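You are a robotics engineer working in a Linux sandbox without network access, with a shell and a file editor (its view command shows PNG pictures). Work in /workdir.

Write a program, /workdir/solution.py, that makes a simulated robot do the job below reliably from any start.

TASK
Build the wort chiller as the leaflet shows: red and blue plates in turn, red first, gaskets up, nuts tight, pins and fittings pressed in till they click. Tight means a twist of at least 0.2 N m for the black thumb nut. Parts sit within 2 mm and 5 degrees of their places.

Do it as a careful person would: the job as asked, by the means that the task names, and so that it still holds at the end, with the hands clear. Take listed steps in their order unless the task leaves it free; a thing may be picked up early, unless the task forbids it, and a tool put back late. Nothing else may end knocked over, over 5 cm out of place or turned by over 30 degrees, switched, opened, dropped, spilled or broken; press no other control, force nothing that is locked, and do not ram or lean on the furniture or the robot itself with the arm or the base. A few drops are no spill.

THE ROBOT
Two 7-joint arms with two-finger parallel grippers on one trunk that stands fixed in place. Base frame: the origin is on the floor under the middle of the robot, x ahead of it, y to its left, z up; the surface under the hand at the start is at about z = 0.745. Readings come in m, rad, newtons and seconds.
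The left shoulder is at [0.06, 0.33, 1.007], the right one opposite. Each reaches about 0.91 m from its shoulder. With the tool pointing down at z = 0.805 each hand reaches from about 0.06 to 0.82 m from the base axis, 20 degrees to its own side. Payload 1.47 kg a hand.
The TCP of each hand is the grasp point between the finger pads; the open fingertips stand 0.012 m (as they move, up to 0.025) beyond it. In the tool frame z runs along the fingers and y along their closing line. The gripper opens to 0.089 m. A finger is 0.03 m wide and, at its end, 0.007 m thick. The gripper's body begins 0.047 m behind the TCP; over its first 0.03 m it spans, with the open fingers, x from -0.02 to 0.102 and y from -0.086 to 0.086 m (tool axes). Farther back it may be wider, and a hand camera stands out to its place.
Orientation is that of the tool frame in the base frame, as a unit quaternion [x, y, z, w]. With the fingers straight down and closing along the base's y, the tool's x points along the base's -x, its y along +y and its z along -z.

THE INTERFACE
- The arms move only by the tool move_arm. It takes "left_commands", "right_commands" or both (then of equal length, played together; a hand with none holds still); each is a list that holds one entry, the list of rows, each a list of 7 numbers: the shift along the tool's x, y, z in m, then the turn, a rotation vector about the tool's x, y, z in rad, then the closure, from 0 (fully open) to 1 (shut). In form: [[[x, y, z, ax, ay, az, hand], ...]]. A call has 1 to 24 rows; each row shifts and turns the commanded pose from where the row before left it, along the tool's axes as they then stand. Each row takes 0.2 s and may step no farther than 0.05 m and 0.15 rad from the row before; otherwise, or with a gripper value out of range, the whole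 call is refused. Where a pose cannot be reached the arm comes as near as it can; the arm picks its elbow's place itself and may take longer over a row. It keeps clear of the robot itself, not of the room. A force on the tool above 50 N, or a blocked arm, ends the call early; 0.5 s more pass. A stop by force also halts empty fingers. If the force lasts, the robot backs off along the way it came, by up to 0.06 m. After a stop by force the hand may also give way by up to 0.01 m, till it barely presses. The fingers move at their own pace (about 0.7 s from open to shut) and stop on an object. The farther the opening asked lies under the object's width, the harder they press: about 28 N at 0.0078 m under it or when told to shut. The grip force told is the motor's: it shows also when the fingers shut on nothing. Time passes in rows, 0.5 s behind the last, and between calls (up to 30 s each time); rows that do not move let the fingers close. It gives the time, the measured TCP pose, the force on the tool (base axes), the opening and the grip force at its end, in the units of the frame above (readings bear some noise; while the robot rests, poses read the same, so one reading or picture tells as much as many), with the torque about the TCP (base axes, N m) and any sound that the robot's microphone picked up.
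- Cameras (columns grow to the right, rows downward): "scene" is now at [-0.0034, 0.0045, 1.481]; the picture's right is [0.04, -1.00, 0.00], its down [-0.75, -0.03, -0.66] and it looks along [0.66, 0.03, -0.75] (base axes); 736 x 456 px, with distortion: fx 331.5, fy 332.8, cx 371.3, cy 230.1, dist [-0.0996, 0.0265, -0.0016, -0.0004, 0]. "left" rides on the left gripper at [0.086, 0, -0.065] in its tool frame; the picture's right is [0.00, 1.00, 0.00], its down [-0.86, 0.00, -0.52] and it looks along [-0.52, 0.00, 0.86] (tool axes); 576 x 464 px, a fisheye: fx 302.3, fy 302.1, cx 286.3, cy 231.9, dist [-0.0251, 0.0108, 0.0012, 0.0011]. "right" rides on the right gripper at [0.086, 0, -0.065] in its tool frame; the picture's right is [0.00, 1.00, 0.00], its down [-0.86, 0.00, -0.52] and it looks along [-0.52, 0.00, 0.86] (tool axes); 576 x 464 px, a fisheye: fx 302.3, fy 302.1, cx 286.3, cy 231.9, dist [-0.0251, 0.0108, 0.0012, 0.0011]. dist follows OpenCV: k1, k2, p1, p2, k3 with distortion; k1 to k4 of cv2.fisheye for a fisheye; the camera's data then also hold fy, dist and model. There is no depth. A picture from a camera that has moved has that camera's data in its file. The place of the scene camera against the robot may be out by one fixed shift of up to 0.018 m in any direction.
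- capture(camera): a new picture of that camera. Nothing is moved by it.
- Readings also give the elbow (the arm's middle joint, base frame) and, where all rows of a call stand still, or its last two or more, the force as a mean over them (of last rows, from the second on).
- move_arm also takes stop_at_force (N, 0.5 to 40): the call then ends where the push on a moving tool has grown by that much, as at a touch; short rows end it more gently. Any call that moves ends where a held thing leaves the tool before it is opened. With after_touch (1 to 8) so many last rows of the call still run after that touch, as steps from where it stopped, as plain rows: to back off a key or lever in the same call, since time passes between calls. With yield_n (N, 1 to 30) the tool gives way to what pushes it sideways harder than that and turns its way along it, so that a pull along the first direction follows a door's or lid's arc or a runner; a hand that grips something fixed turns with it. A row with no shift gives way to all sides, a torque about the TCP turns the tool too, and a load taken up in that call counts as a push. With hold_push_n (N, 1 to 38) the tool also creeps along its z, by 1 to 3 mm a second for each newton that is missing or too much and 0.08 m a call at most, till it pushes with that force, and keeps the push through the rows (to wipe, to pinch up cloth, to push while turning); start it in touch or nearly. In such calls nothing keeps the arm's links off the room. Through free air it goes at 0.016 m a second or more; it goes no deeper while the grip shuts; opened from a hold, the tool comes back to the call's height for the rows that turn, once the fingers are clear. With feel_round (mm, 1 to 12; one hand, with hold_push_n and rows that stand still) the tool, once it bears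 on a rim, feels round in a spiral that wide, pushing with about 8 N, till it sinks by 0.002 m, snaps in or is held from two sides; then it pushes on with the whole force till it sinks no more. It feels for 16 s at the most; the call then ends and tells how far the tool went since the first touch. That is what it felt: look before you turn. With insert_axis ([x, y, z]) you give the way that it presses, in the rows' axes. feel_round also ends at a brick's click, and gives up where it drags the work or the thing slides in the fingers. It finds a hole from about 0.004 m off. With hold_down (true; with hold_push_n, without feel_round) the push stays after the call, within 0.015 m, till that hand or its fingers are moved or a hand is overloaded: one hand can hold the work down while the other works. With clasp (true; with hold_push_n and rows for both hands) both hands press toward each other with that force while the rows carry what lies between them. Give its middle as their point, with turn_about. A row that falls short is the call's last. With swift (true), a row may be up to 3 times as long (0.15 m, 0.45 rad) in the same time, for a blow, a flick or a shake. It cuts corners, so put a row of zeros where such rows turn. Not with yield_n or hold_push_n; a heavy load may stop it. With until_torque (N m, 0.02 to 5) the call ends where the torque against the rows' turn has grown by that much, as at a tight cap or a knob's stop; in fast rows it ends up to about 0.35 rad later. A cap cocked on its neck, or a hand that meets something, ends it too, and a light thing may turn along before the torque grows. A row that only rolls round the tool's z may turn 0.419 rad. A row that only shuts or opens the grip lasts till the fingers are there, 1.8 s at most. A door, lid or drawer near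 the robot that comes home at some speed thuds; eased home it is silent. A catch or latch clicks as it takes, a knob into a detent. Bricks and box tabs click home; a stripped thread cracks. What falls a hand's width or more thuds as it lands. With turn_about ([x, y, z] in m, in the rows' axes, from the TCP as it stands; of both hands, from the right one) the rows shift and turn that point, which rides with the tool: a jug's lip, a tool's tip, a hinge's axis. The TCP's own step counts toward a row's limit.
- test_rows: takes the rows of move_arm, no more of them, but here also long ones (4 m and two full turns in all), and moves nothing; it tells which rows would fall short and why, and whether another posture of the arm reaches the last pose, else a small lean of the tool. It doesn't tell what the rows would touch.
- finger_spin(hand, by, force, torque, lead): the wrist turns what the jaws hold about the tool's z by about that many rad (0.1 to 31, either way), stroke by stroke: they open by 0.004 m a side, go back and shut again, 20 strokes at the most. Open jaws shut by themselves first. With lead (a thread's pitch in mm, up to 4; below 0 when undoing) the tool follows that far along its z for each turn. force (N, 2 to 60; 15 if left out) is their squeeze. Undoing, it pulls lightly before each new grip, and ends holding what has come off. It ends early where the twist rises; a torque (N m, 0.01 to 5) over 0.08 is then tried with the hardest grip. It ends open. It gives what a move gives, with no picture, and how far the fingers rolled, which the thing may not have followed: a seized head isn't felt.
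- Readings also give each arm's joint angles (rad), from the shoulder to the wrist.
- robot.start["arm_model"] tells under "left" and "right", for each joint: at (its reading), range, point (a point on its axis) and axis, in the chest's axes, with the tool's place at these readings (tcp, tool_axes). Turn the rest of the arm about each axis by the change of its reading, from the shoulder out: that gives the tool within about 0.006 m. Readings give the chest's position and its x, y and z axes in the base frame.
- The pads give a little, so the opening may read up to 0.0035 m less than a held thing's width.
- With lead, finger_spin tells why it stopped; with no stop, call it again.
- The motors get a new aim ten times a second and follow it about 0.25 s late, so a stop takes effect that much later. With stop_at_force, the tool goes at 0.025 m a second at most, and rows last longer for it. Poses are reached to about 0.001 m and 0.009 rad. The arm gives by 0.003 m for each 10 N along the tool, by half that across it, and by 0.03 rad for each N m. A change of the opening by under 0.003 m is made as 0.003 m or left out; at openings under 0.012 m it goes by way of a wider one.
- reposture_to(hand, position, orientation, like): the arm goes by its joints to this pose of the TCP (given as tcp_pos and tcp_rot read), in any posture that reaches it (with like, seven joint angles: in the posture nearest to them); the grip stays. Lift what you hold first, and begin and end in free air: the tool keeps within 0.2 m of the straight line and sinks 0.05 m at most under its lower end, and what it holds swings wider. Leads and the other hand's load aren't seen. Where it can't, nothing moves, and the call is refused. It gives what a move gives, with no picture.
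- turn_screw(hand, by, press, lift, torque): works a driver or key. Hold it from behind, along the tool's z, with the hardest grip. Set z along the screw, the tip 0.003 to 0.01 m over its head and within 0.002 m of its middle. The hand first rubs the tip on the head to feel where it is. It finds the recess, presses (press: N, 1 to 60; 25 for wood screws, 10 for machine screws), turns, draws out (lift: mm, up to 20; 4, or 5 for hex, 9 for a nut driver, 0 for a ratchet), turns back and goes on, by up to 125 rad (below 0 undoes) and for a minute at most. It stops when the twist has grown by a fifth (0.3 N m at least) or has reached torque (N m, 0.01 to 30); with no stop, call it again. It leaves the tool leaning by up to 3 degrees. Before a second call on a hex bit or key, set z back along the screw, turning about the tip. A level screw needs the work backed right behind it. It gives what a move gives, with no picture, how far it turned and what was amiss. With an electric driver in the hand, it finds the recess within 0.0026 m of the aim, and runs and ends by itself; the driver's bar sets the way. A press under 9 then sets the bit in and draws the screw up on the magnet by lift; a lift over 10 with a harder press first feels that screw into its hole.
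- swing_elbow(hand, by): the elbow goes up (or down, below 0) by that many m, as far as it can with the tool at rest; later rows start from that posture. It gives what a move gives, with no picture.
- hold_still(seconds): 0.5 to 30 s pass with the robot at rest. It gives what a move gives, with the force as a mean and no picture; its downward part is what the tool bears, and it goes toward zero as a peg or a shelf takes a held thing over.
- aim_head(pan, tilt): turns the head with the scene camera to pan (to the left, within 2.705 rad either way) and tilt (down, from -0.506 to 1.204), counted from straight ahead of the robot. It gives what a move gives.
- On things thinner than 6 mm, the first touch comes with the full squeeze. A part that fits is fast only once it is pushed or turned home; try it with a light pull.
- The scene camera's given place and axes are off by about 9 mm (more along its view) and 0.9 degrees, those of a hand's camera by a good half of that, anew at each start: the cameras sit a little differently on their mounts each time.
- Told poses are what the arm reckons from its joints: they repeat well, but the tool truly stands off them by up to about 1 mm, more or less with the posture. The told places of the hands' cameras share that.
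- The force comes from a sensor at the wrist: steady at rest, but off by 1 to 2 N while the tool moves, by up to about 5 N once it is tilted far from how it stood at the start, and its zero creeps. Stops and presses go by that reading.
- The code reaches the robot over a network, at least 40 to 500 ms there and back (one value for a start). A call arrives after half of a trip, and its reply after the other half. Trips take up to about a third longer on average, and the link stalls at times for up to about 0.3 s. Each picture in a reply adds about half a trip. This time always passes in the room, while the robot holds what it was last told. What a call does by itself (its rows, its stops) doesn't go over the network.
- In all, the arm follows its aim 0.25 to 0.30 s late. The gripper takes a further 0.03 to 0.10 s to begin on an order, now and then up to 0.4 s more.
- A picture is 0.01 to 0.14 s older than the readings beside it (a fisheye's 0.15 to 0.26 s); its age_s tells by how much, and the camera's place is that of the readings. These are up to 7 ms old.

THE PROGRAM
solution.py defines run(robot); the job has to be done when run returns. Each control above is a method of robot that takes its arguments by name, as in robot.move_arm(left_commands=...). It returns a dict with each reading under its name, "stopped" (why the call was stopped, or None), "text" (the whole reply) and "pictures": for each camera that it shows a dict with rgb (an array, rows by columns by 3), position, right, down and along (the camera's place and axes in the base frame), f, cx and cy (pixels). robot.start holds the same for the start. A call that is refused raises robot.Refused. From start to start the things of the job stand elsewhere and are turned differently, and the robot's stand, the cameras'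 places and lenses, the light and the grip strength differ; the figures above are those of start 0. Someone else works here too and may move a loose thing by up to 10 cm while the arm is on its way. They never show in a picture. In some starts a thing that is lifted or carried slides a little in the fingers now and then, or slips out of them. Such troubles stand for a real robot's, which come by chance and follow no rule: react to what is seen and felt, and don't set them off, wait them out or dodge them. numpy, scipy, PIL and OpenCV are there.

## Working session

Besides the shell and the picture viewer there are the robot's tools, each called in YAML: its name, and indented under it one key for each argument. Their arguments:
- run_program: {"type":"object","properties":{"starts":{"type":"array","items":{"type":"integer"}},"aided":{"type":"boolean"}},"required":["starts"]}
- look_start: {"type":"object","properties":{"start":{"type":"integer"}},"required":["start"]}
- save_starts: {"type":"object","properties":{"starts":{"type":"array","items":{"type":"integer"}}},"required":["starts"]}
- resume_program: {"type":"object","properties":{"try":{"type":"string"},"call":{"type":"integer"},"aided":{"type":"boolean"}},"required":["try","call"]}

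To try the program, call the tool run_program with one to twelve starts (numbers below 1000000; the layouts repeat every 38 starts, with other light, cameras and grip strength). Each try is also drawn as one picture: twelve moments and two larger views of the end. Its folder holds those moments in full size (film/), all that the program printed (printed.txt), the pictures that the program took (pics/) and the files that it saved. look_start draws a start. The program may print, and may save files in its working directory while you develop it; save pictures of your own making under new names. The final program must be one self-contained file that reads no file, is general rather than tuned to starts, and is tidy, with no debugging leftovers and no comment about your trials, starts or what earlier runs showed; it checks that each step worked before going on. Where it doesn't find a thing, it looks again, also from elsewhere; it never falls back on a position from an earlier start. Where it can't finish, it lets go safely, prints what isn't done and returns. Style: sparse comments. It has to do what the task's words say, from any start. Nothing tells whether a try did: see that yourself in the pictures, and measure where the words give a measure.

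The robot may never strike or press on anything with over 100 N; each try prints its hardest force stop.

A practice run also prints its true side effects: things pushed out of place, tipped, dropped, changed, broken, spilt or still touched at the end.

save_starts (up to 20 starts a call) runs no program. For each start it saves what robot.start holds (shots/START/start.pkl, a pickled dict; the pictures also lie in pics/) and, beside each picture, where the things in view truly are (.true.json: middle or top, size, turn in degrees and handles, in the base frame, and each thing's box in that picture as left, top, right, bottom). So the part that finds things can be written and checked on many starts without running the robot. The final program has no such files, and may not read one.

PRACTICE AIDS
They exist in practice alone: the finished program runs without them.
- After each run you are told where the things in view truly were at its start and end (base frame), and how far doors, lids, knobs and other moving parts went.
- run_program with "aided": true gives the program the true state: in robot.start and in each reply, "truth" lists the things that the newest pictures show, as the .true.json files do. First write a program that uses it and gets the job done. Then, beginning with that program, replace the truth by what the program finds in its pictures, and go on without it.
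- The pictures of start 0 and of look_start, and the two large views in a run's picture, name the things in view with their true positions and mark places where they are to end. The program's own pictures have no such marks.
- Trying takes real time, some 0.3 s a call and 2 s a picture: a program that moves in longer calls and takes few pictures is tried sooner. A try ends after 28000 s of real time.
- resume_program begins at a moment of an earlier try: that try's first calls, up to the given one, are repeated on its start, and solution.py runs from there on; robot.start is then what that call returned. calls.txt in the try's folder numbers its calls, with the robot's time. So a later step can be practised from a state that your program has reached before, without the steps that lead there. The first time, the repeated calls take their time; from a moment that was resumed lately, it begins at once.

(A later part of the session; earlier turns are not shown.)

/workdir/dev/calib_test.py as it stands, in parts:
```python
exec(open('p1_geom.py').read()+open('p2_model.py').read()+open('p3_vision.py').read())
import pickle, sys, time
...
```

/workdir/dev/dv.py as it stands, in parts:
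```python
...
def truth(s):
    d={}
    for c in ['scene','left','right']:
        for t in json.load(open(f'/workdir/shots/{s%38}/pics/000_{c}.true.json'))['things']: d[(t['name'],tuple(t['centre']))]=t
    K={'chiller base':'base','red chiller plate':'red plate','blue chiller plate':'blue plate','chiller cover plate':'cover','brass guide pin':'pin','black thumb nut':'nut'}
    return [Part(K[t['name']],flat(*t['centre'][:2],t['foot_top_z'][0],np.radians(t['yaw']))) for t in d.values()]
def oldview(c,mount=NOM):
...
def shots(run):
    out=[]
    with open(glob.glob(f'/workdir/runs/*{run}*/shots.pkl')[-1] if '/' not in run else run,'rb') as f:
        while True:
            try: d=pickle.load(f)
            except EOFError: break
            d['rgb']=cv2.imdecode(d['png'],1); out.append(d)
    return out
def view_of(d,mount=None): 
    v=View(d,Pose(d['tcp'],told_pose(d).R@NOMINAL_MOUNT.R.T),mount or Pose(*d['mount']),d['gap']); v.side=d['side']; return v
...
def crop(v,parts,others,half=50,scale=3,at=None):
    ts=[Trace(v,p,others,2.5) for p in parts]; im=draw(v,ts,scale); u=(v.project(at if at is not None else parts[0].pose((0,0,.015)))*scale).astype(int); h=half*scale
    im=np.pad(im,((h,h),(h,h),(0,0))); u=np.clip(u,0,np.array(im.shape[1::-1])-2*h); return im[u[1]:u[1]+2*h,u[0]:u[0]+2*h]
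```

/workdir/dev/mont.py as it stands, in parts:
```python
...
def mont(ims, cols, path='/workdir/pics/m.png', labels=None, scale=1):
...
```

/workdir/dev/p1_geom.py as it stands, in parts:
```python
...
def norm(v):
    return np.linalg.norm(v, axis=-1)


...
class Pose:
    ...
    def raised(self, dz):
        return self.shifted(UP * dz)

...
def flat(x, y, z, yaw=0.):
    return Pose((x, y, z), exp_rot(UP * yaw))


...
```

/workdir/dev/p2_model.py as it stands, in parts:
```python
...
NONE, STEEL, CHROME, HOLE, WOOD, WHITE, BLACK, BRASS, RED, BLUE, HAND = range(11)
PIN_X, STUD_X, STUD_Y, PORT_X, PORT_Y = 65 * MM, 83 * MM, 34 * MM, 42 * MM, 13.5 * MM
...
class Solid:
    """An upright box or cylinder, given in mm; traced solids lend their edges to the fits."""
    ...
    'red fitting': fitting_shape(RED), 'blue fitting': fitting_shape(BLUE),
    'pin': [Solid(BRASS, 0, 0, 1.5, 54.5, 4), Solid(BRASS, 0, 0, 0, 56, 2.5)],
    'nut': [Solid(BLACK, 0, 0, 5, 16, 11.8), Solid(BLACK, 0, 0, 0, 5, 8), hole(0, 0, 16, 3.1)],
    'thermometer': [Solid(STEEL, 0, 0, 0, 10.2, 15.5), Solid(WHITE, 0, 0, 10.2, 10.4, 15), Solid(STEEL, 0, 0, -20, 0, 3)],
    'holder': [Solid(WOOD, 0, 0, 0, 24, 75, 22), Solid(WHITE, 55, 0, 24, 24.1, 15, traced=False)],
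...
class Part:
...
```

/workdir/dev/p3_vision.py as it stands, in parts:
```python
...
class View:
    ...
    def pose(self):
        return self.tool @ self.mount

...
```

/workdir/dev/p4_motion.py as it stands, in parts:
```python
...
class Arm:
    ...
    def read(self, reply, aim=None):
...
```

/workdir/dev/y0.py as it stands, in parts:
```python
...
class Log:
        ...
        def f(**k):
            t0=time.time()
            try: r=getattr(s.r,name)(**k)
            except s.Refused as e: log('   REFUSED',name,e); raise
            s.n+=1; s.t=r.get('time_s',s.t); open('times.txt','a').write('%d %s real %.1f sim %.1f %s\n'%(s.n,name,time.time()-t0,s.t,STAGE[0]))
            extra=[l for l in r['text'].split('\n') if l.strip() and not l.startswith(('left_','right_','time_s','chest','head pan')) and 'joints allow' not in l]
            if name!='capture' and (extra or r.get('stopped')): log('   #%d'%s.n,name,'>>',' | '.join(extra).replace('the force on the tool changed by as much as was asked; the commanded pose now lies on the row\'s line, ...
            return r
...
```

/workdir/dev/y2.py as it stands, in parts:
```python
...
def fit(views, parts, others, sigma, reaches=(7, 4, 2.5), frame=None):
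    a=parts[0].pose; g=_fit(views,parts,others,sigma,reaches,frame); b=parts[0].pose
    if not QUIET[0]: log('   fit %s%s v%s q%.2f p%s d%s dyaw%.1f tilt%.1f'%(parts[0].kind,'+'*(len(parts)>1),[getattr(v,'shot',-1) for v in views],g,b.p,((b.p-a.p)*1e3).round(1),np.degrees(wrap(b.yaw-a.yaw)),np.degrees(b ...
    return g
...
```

View /workdir/pics/m.png

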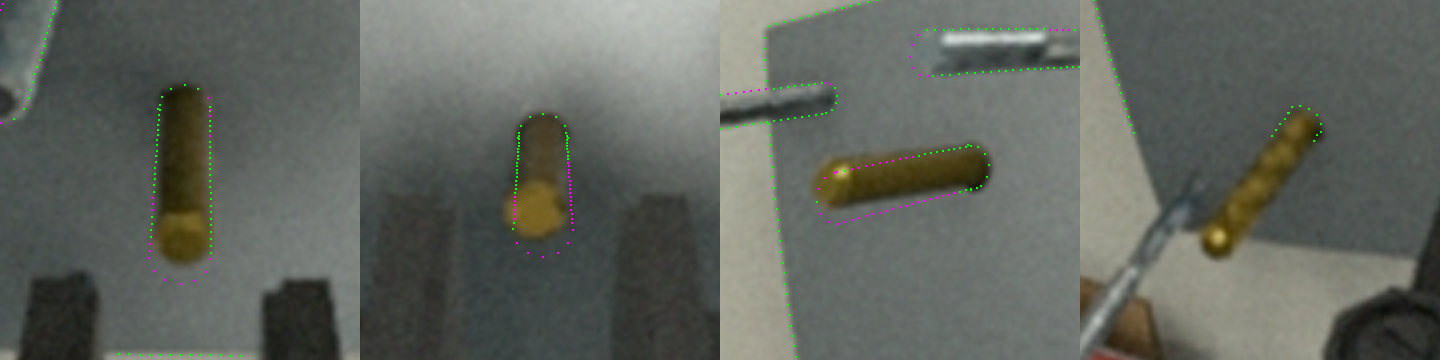

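View /workdir/pics/m2.png

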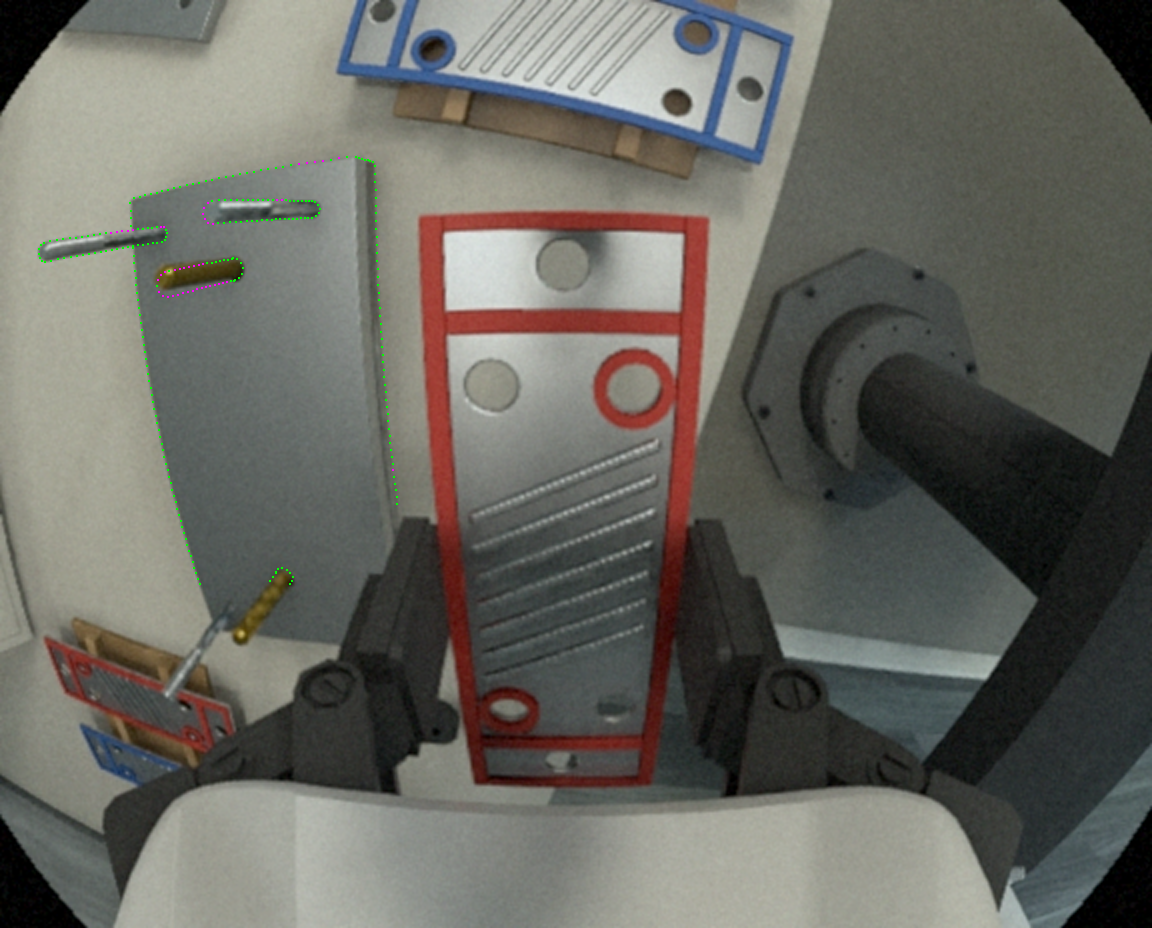

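```bash
cd /workdir/dev; cat > t16.py <<'EOF'
from dv import *
for s in sys.argv[2:]:
    S=shots(sys.argv[1]+'_start'+s); last=None; print('---',s)
    for i,d in enumerate(S):
        t=[(tuple(x['centre']),x['tilt']) for x in d['truth'] or [] if 'pin' in x['name'] and 'holder' not in x['name']]
        if len(t)==2 and t!=last and i>12: print(i,d['name'],t); last=t
EOF
python t16.py 016 76 87 97 94; cd ../runs; for s in 87 97 94; do sed -n '/== 1 /,/== 3/p' 016_start$s/log.txt | grep -E "plan|lower|fit pin|#" | cut -c1-150; done
```

```text
--- 76
13 1 a guide pin [((0.625, 0.329, 0.779), 0), ((0.627, 0.274, 0.779), 0)]
14 1 a guide pin [((0.66, 0.07, 0.823), 0), ((0.627, 0.274, 0.779), 0)]
15 1 a guide pin [((0.661, 0.07, 0.785), 3), ((0.627, 0.274, 0.779), 0)]
18 2 a guide pin [((0.661, 0.07, 0.785), 3), ((0.693, -0.056, 0.823), 0)]
19 2 a guide pin [((0.66, 0.07, 0.785), 2), ((0.693, -0.057, 0.785), 3)]
23 3 plate 1 [((0.661, 0.069, 0.785), 3), ((0.693, -0.057, 0.785), 3)]
25 3 plate 1 [((0.66, 0.069, 0.785), 2), ((0.693, -0.057, 0.785), 3)]
--- 87
13 1 a guide pin [((0.639, -0.257, 0.779), 0), ((0.595, -0.291, 0.779), 0)]
14 1 a guide pin [((0.639, -0.257, 0.779), 0), ((0.497, -0.42, 0.823), 0)]
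15 1 a guide pin [((0.639, -0.257, 0.779), 0), ((0.496, -0.419, 0.786), 0)]
18 2 a guide pin [((0.479, -0.549, 0.824), 0), ((0.496, -0.419, 0.786), 0)]
19 2 a guide pin [((0.48, -0.548, 0.786), 2), ((0.496, -0.419, 0.786), 0)]
23 3 plate 1 [((0.48, -0.548, 0.786), 3), ((0.497, -0.419, 0.786), 2)]
35 6 plate 4 [((0.48, -0.548, 0.786), 2), ((0.497, -0.419, 0.786), 2)]
51 10 plate 8 [((0.48, -0.549, 0.786), 2), ((0.497, -0.42, 0.786), 1)]
--- 97
13 1 a guide pin [((0.651, 0.287, 0.779), 0), ((0.652, 0.232, 0.779), 0)]
14 1 a guide pin [((0.611, 0.064, 0.824), 0), ((0.651, 0.232, 0.779), 0)]
15 1 a guide pin [((0.612, 0.065, 0.785), 2), ((0.651, 0.232, 0.779), 0)]
18 2 a guide pin [((0.612, 0.065, 0.785), 2), ((0.616, -0.065, 0.824), 0)]
19 2 a guide pin [((0.611, 0.065, 0.785), 2), ((0.616, -0.065, 0.785), 3)]
23 3 plate 1 [((0.611, 0.064, 0.785), 2), ((0.616, -0.066, 0.785), 2)]
24 3 plate 1 [((0.611, 0.065, 0.785), 1), ((0.616, -0.065, 0.785), 2)]
32 5 plate 3 [((0.611, 0.065, 0.785), 1), ((0.616, -0.065, 0.785), 1)]
36 6 plate 4 [((0.611, 0.065, 0.785), 1), ((0.615, -0.065, 0.785), 0)]
44 8 plate 6 [((0.611, 0.065, 0.785), 1), ((0.615, -0.065, 0.785), 1)]
48 9 plate 7 [((0.611, 0.065, 0.785), 1), ((0.616, -0.065, 0.785), 1)]
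52 10 plate 8 [((0.611, 0.065, 0.785), 1), ((0.615, -0.065, 0.785), 0)]
53 10 plate 8 [((0.611, 0.065, 0.785), 1), ((0.616, -0.065, 0.785), 1)]
--- 94
13 1 a guide pin [((0.643, 0.269, 0.779), 0), ((0.636, 0.215, 0.779), 0)]
14 1 a guide pin [((0.625, 0.052, 0.824), 0), ((0.636, 0.215, 0.779), 0)]
15 1 a guide pin [((0.625, 0.053, 0.785), 3), ((0.636, 0.215, 0.779), 0)]
18 2 a guide pin [((0.625, 0.053, 0.785), 3), ((0.702, -0.05, 0.823), 0)]
19 2 a guide pin [((0.624, 0.053, 0.785), 2), ((0.703, -0.052, 0.785), 3)]
23 3 plate 1 [((0.624, 0.052, 0.785), 1), ((0.703, -0.052, 0.785), 3)]
24 3 plate 1 [((0.624, 0.052, 0.785), 1), ((0.702, -0.051, 0.785), 1)]
   plan right pin [ 0.5953 -0.2908  0.7504] lean 0 cant 0
   fit pin v[12] q0.54 p[ 0.5947 -0.2913  0.7502] d[ 0.  -0.  -0.1] dyaw-0.0 tilt0.1
   fit pin v[13] q0.82 p[ 0.5949 -0.2909  0.7501] d[ 0.2  0.4 -0.2] dyaw-0.0 tilt0.1
   fit pin v[14] q1.00 p[ 0.4955 -0.4197  0.7947] d[-1.2  0.2  0.3] dyaw0.0 tilt0.4
   #60 move_arm >> heard: snap
   lower 10: left 0.6 F[-2.1  0.6  5.4] gap 7.5
   fit pin v[15] q1.00 p[ 0.4952 -0.4191  0.7557] d[-0.3  0.4 -0.8] dyaw0.0 tilt0.2
   plan right pin [ 0.6392 -0.2579  0.7501] lean 0 cant 0
   fit pin v[16] q0.57 p[ 0.6385 -0.2575  0.75  ] d[-0.3  0.1 -0.1] dyaw-0.0 tilt0.0
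   fit pin v[17] q0.87 p[ 0.6386 -0.2574  0.7498] d[ 0.1  0.1 -0.1] dyaw-0.0 tilt0.0
   fit pin v[18] q1.00 p[ 0.4779 -0.5485  0.7952] d[-0.7  0.1  0.1] dyaw0.0 tilt0.3
   lower 10: left 1.5 F[-2.6  1.7  5. ] gap 7.5
   #89 move_arm >> heard: snap | stopped in row 1 (right hand): FORCE
   lower 20: left -3.5 F[ 5.1 -1.4 -6. ] gap 7.5
   fit pin v[19] q1.00 p[ 0.4784 -0.5479  0.7544] d[-0.   0.2 -1.9] dyaw0.0 tilt0.1
   plan left pin [0.6512 0.2875 0.7503] lean 0 cant 0
   fit pin v[12] q0.74 p[0.6514 0.2876 0.7501] d[-0.1 -0.  -0.1] dyaw-0.0 tilt0.1
   fit pin v[13] q0.53 p[0.6508 0.2873 0.7499] d[-0.6 -0.2 -0.2] dyaw-0.0 tilt0.1
   fit pin v[14] q1.00 p[0.6099 0.0646 0.7953] d[-0.6  0.1  0.3] dyaw-0.0 tilt0.3
   lower 10: left 4.0 F[-3.5  1.6  7.5] gap 8.1
   #56 move_arm >> heard: snap
   lower 20: left -8.0 F[-5.7  4.7 21. ] gap 8.1
   fit pin v[15] q0.73 p[0.6096 0.0644 0.7539] d[-0.3 -0.3 -2.4] dyaw-0.0 tilt0.1
   plan left pin [0.6513 0.2326 0.75  ] lean 0 cant 0
   fit pin v[16] q0.82 p[0.651  0.2326 0.7498] d[-0.1  0.  -0.1] dyaw-0.0 tilt0.1
   fit pin v[17] q0.95 p[0.6504 0.2326 0.7496] d[-0.6  0.  -0.2] dyaw0.0 tilt0.1
   fit pin v[18] q1.00 p[ 0.6138 -0.0651  0.795 ] d[-0.7  0.1  0.2] dyaw0.0 tilt0.1
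   lower 10: left 4.4 F[-3.5  2.2  8.6] gap 8.1
   #80 move_arm >> heard: snap
   lower 20: left -8.3 F[-5.1  4.9 20.5] gap 8.1
   fit pin v[19] q0.90 p[ 0.614  -0.065   0.7536] d[-0.4 -0.2 -2.4] dyaw-0.0 tilt0.3
   plan left pin [0.6426 0.2695 0.7506] lean 0 cant 0
   fit pin v[12] q0.95 p[0.6429 0.2696 0.7504] d[-0.  -0.  -0.1] dyaw-0.0 tilt0.1
   fit pin v[13] q0.65 p[0.6427 0.2689 0.7503] d[-0.2 -0.7 -0.1] dyaw-0.0 tilt0.1
   fit pin v[14] q1.00 p[0.6241 0.0517 0.7951] d[-0.5 -0.3  0.2] dyaw0.0 tilt0.2
   lower 10: left 2.0 F[-2.4  1.1  5.9] gap 7.7
   #56 move_arm >> heard: snap | stopped in row 1 (left hand): FORCE
   lower 20: left -6.8 F[1.8 1.4 0.4] gap 7.7
   fit pin v[15] q0.98 p[0.6234 0.0522 0.7538] d[-0.1 -0.2 -2.8] dyaw0.0 tilt0.3
   plan left pin [0.6361 0.2147 0.7505] lean 15 cant 0
   fit pin v[16] q0.82 p[0.6367 0.2147 0.7504] d[-0.   0.  -0.1] dyaw-0.0 tilt0.0
   fit pin v[17] q0.66 p[0.6365 0.2147 0.7504] d[-0.2  0.1 -0.1] dyaw-0.0 tilt0.0
   fit pin v[18] q1.00 p[ 0.7008 -0.0497  0.7942] d[-1.2  0.9  0.1] dyaw0.0 tilt1.0
   lower 10: left 4.2 F[-3.8  2.9  8.1] gap 7.7
   #85 move_arm >> heard: snap | stopped in row 1 (left hand): FORCE
   lower 20: left -0.6 F[ 3.  -2.1 -1.3] gap 7.7
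   fit pin v[19] q0.67 p[ 0.7025 -0.0512  0.7524] d[ 0.5 -0.6 -4. ] dyaw0.0 tilt0.3
```

```bash
cd /workdir/runs; for s in 87 97; do echo; sed -n '/== 3/,$p' 016_start$s/log.txt | grep -E "==|plan|lower|LOST|heard|short|REFUSED|reach" | grep -v FORCE$| cut -c1-130; done; tail -1 016_start97/times.txt; awk '{a[$7]+=$4} END{for(k in a) print k,a[k]}' 016_start97/times.txt | sort -n | tr '\n' ';'
```

```text
== 3 plate 1 call 93 t 124
   plan right red plate [ 0.2713 -0.6235  0.76  ] lean 0 cant 0
   lower 5: left 3.5 F[-0.5 -0.1 -0.3] gap 51.9
== 4 plate 2 call 117 t 153
   plan right blue plate [ 0.3361 -0.5686  0.76  ] lean 0 cant 0
   lower 5: left 2.0 F[ 0.6 -0.2 -1.5] gap 51.9
== 5 plate 3 call 145 t 185
   plan right red plate [ 0.2064 -0.6783  0.7599] lean 0 cant 0
   lower 5: left 2.8 F[-0.1  0.1 -0.1] gap 51.9
== 6 plate 4 call 170 t 216
   plan right blue plate [ 0.1416 -0.7331  0.76  ] lean 0 cant 0
   lower 5: left 3.1 F[ 0.5  0.  -2. ] gap 51.9
== 7 plate 5 call 198 t 253
   plan right red plate [ 0.6742 -0.3946  0.7604] lean 0 cant 0
   lower 5: left 1.8 F[ 0.9 -0.4 -1.4] gap 51.9
== 8 plate 6 call 223 t 285
   plan right blue plate [ 0.7345 -0.3348  0.7603] lean 0 cant 0
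   lower 5: left 1.7 F[ 0.2 -0.3  0.3] gap 51.9
== 9 plate 7 call 246 t 313
   plan right red plate [ 0.795  -0.2752  0.7601] lean 15 cant 0
   lower 5: left 2.4 F[-0.1  0.5 -0.6] gap 51.9
== 10 plate 8 call 271 t 342
   plan right blue plate [ 0.8553 -0.2156  0.7602] lean 38 cant 0
   lower 5: left 2.5 F[ 0.9  0.3 -1.2] gap 51.9
== 11 the cover call 294 t 368
   plan right cover [ 0.3663 -0.7485  0.7446] lean 0 cant 0
   LOST cover [ 0.3658 -0.7487  0.7437] [53]
   plan right cover [ 0.34   -0.8326  0.7443] lean 0 cant 0
   lower 7: left 0.3 F[ 0.4 -0.3 -3. ] gap 22.0

== 3 plate 1 call 84 t 150
   plan left red plate [0.7712 0.3907 0.7602] lean 8 cant 0
   lower 5: left 43.3 F[-0.2 -0.3 -1.2] gap 51.9
   lower 5: left 2.9 F[-0.2 -0.1  0. ] gap 51.9
== 4 plate 2 call 121 t 202
   plan left blue plate [0.7706 0.3061 0.7604] lean 8 cant 0
   lower 5: left 1.7 F[-0.4  0.1  1. ] gap 51.9
== 5 plate 3 call 149 t 244
   plan left red plate [0.77   0.2209 0.76  ] lean 8 cant 0
   lower 5: left 1.9 F[-0.5  0.   0.1] gap 51.9
== 6 plate 4 call 176 t 284
   plan right blue plate [ 0.6262 -0.4284  0.7598] lean 0 cant 0
   lower 5: left 2.3 F[ 0.4 -0.1 -1.2] gap 51.9
== 7 plate 5 call 204 t 328
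   plan right red plate [ 0.6251 -0.3435  0.7598] lean 0 cant 0
   lower 5: left 3.0 F[ 0.1 -0.9  0.4] gap 51.9
== 8 plate 6 call 227 t 364
   plan right blue plate [ 0.6228 -0.1738  0.7599] lean 0 cant 0
   lower 5: left 1.8 F[-0.3 -0.7  0.7] gap 51.9
== 9 plate 7 call 255 t 406
   plan right red plate [ 0.624  -0.2587  0.7599] lean 0 cant 0
   lower 5: left 3.2 F[ 0.4 -0.4  0.2] gap 51.9
== 10 plate 8 call 282 t 446
   plan left blue plate [0.7717 0.4756 0.7603] lean 8 cant -6
   lower 5: left 12.7 F[ 0.3 -0.1 -1.2] gap 52.5
   lower 5: left 5.6 F[ 0.7  0.5 -2.2] gap 51.9
== 11 the cover call 320 t 501
   plan right cover [ 0.8097 -0.1336  0.7448] lean 22 cant 0
   lower 7: left 0.1 F[ 0.2 -0.9  1.4] gap 22.0
348 capture real 1.1 sim 543.8 11 the cover
0 64;1 55.9;2 44.8;3 69.4;4 58.1;5 59.5;6 63.9;7 57;8 67.1;9 70.7;10 104.3;11 85.2;
```

```bash
cd /workdir/dev; python - <<'EOF'
def sub(f,a,b):
    s=open(f).read(); assert s.count(a)==1,(f,a,s.count(a)); open(f,'w').write(s.replace(a,b))
sub('p2_model.py',"'pin': [Solid(BRASS, 0, 0, 1.5, 54.5, 4), Solid(BRASS, 0, 0, 0, 56, 2.5)],","'pin': [Solid(BRASS, 0, 0, 4, 52, 4), Solid(BRASS, 0, 0, 2, 54, 3.5), Solid(BRASS, 0, 0, 0.6, 55.4, 2.3)],")
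sub('p2_model.py',"Solid(STEEL, 0, 0, -20, 0, 3)","Solid(STEEL, 0, 0, -24.5, 0, 3)")
EOF
cat > t17.py <<'EOF'
from dv import *
ims=[]
for s in (76,87,97,94):
    S=shots('016_start%d'%s); tb=[t for t in S[15]['truth'] if t['name']=='chiller base'][0]; B0=flat(*tb['centre'][:2],.745,np.radians(tb['yaw']))
    for i in (15,19,22,23,24,27,31):
        if i>=len(S): continue
        v=view_of(S[i]); B=Part('base',B0); pins=[Part('pin',B0@flat(k*PIN_X,0,.012)) for k in (1,-1)]; W=[B]+pins
        for t in S[i]['truth']:
            if 'plate' in t['name'] and 'cover' not in t['name'] and norm(np.array(t['centre'][:2])-B0.p[:2])<.13 and t['centre'][2]>.765: W.append(Part(t['name'].replace(' chiller',''),flat(*t['centre'][:2],t['foot_top_z'][0],np.radians(t['yaw']))))
        q=fit([v],[B],W,(3,3,.8,.15,.15,2)); out='%d %d base q%.2f d%s'%(s,i,q,((B.pose.p-B0.p)*1e3).round(1))
        tp=[t for t in S[i]['truth'] if t['name']=='brass guide pin']
        for k,p in zip((1,-1),pins):
            p.pose=B.pose@flat(k*PIN_X,0,.012); t=min(tp,key=lambda t:norm(t['centre']-p.pose.p))
            if norm((t['centre']-p.pose.p)[:2])>.01: continue
            q=fit([v],[p],W,(.3,.3,.3,2,2,0),frame=p.pose.raised(.006)); out+=' | q%.2f tilt %.1f(%d) tip%s tr%s'%(q,np.degrees(p.pose.tilt),t['tilt'],((p.pose((0,0,.054))-B.pose((k*PIN_X,0,.066)))*1e3).round(1),((t['centre']-B0((k*PIN_X,0,.04)))[:2]*1e3*48/22).round(1))
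            if i in (15,22) and len(ims)<8: ims.append(crop(v,[p],W,45,4,p.pose((0,0,.035))))
        print(out)
mont(ims,4)
EOF
python t17.py
```

```text
76 15 base q0.80 d[-0.1 -0.1  0.1] | q0.84 tilt 2.4(3) tip[ 2.1  0.2 -0.1] tr[4.  0.5]
76 19 base q0.89 d[-0.2 -0.2  0.3] | q0.86 tilt 2.3(3) tip[ 1.3 -1.4 -0.1] tr[ 0.4 -2.7] | q0.00 tilt 0.1(2) tip[ 0.2  0.1 -0. ] tr[1.8 0.5]
76 22 base q0.91 d[ 0.9  0.5 -0.7] | q1.00 tilt 2.9(3) tip[ 1.7 -1.8 -0. ] tr[ 0.4 -2.7] | q0.00 tilt 0.0(2) tip[-0. -0. -0.] tr[1.8 0.5]
76 23 base q0.93 d[ 1.1  0.6 -0.6] | q1.00 tilt 2.7(3) tip[ 1.8 -1.5 -0. ] tr[ 0.4 -2.7] | q0.00 tilt 0.0(3) tip[ 0. -0. -0.] tr[ 4.  -1.7]
76 24 base q0.92 d[ 0.8  0.5 -0.7] | q1.00 tilt 2.5(3) tip[ 1.3 -1.7 -0. ] tr[ 0.4 -2.7] | q0.00 tilt 0.3(3) tip[-0.3  0.1 -0. ] tr[ 4.  -1.7]
87 15 base q0.74 d[-0.5  0.4 -0.2] | q1.00 tilt 1.2(0) tip[-1.   0.3 -0. ] tr[-2.3  1.4]
87 19 base q0.82 d[-0.7  0.3 -0.8] | q1.00 tilt 0.4(2) tip[ 0.   0.3 -0. ] tr[2.3 0.8] | q0.98 tilt 2.6(0) tip[-0.8  2.2  0. ] tr[-2.3  1.4]
87 22 base q0.91 d[ 0.3  0.4 -0.9] | q1.00 tilt 3.6(2) tip[ 3.   0.3 -0. ] tr[2.3 0.8] | q1.00 tilt 0.9(0) tip[-0.5  0.7 -0. ] tr[-2.3  1.4]
87 23 base q0.89 d[-0.2  0.6 -1.1] | q0.00 tilt 2.4(3) tip[ 2.1  0.2 -0. ] tr[2.3 0.8] | q0.92 tilt 2.3(2) tip[1.5 1.4 0. ] tr[-0.1  1.4]
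87 24 base q0.75 d[ 0.5  1.1 -1.4] | q0.97 tilt 3.6(3) tip[ 3.1  0.6 -0. ] tr[2.3 0.8] | q0.93 tilt 0.9(2) tip[0.3 0.7 0. ] tr[-0.1  1.4]
87 27 base q0.88 d[-0.   0.6 -1.1] | q0.00 tilt 2.5(3) tip[ 2.1  0.2 -0. ] tr[2.3 0.8] | q1.00 tilt 2.4(2) tip[1.6 1.5 0. ] tr[-0.1  1.4]
87 31 base q0.88 d[-0.3  0.5 -1.1] | q0.00 tilt 2.6(3) tip[ 2.3  0.2 -0. ] tr[2.3 0.8] | q0.97 tilt 2.8(2) tip[ 2.1  1.3 -0. ] tr[-0.1  1.4]
97 15 base q0.87 d[-0.4 -0.3 -0.6] | q0.70 tilt 1.1(2) tip[ 0.9 -0.3 -0.1] tr[2.8 0.1]
97 19 base q0.92 d[-0.5 -0.  -0.7] | q0.82 tilt 1.1(3) tip[ 0.9  0.2 -0.1] tr[ 1.6 -0.1] | q1.00 tilt 1.6(2) tip[0.6 1.5 0. ] tr[0.6 0.1]
97 22 base q0.92 d[ 0.2  0.2 -0.7] | q1.00 tilt 3.3(3) tip[ 2.9  0.3 -0. ] tr[ 1.6 -0.1] | q0.92 tilt 1.0(2) tip[ 0.7 -0.4 -0. ] tr[0.6 0.1]
97 23 base q0.95 d[ 0.   0.1 -0.6] | q1.00 tilt 2.7(2) tip[ 2.2 -0.6 -0. ] tr[ 1.6 -2.3] | q1.00 tilt 1.0(2) tip[ 0.8 -0.4 -0. ] tr[ 0.6 -2.1]
97 24 base q0.84 d[-0.2  0.3 -0.8] | q0.00 tilt 2.2(2) tip[ 1.8 -0.4 -0. ] tr[ 1.6 -0.1] | q0.85 tilt 1.2(1) tip[0.7 0.9 0. ] tr[0.6 0.1]
97 27 base q0.95 d[ 0.2  0.3 -1.1] | q0.93 tilt 2.6(2) tip[ 2.2 -0.1 -0. ] tr[ 1.6 -0.1] | q1.00 tilt 0.2(1) tip[ 0.2  0.  -0. ] tr[0.6 0.1]
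97 31 base q0.89 d[-0.3 -0.2 -0.4] | q1.00 tilt 0.7(2) tip[ 0.5  0.3 -0. ] tr[ 1.6 -0.1] | q0.92 tilt 1.8(1) tip[ 1.6 -0.2  0. ] tr[0.6 0.1]
94 15 base q0.62 d[-0.2  0.6 -0.5] | q1.00 tilt 1.6(3) tip[ 1.3  0.5 -0.1] tr[2.4 2.4]
94 19 base q0.90 d[-0.3  1.1 -0.5] | q0.60 tilt 2.6(3) tip[ 1.2 -1.9 -0.1] tr[ 1.9 -0.2] | q1.00 tilt 2.1(2) tip[0.8 1.6 0. ] tr[0.3 2.4]
94 22 base q0.88 d[-0.4  0.7 -0.7] | q1.00 tilt 3.2(3) tip[ 0.9 -2.6 -0.1] tr[ 1.9 -0.2] | q1.00 tilt 1.5(2) tip[ 0.3  1.3 -0. ] tr[0.3 2.4]
94 23 base q0.86 d[-0.4  0.7 -0.7] | q1.00 tilt 3.1(3) tip[ 1.1 -2.4 -0.1] tr[ 1.9 -0.2] | q1.00 tilt 0.5(1) tip[-0.   0.5 -0. ] tr[0.3 0.2]
94 24 base q0.85 d[-0.2  1.1 -1.2] | q0.00 tilt 0.7(1) tip[ 0.3 -0.3 -0. ] tr[-0.3  2. ] | q0.89 tilt 0.9(1) tip[-0.1  0.9  0. ] tr[0.3 0.2]
```

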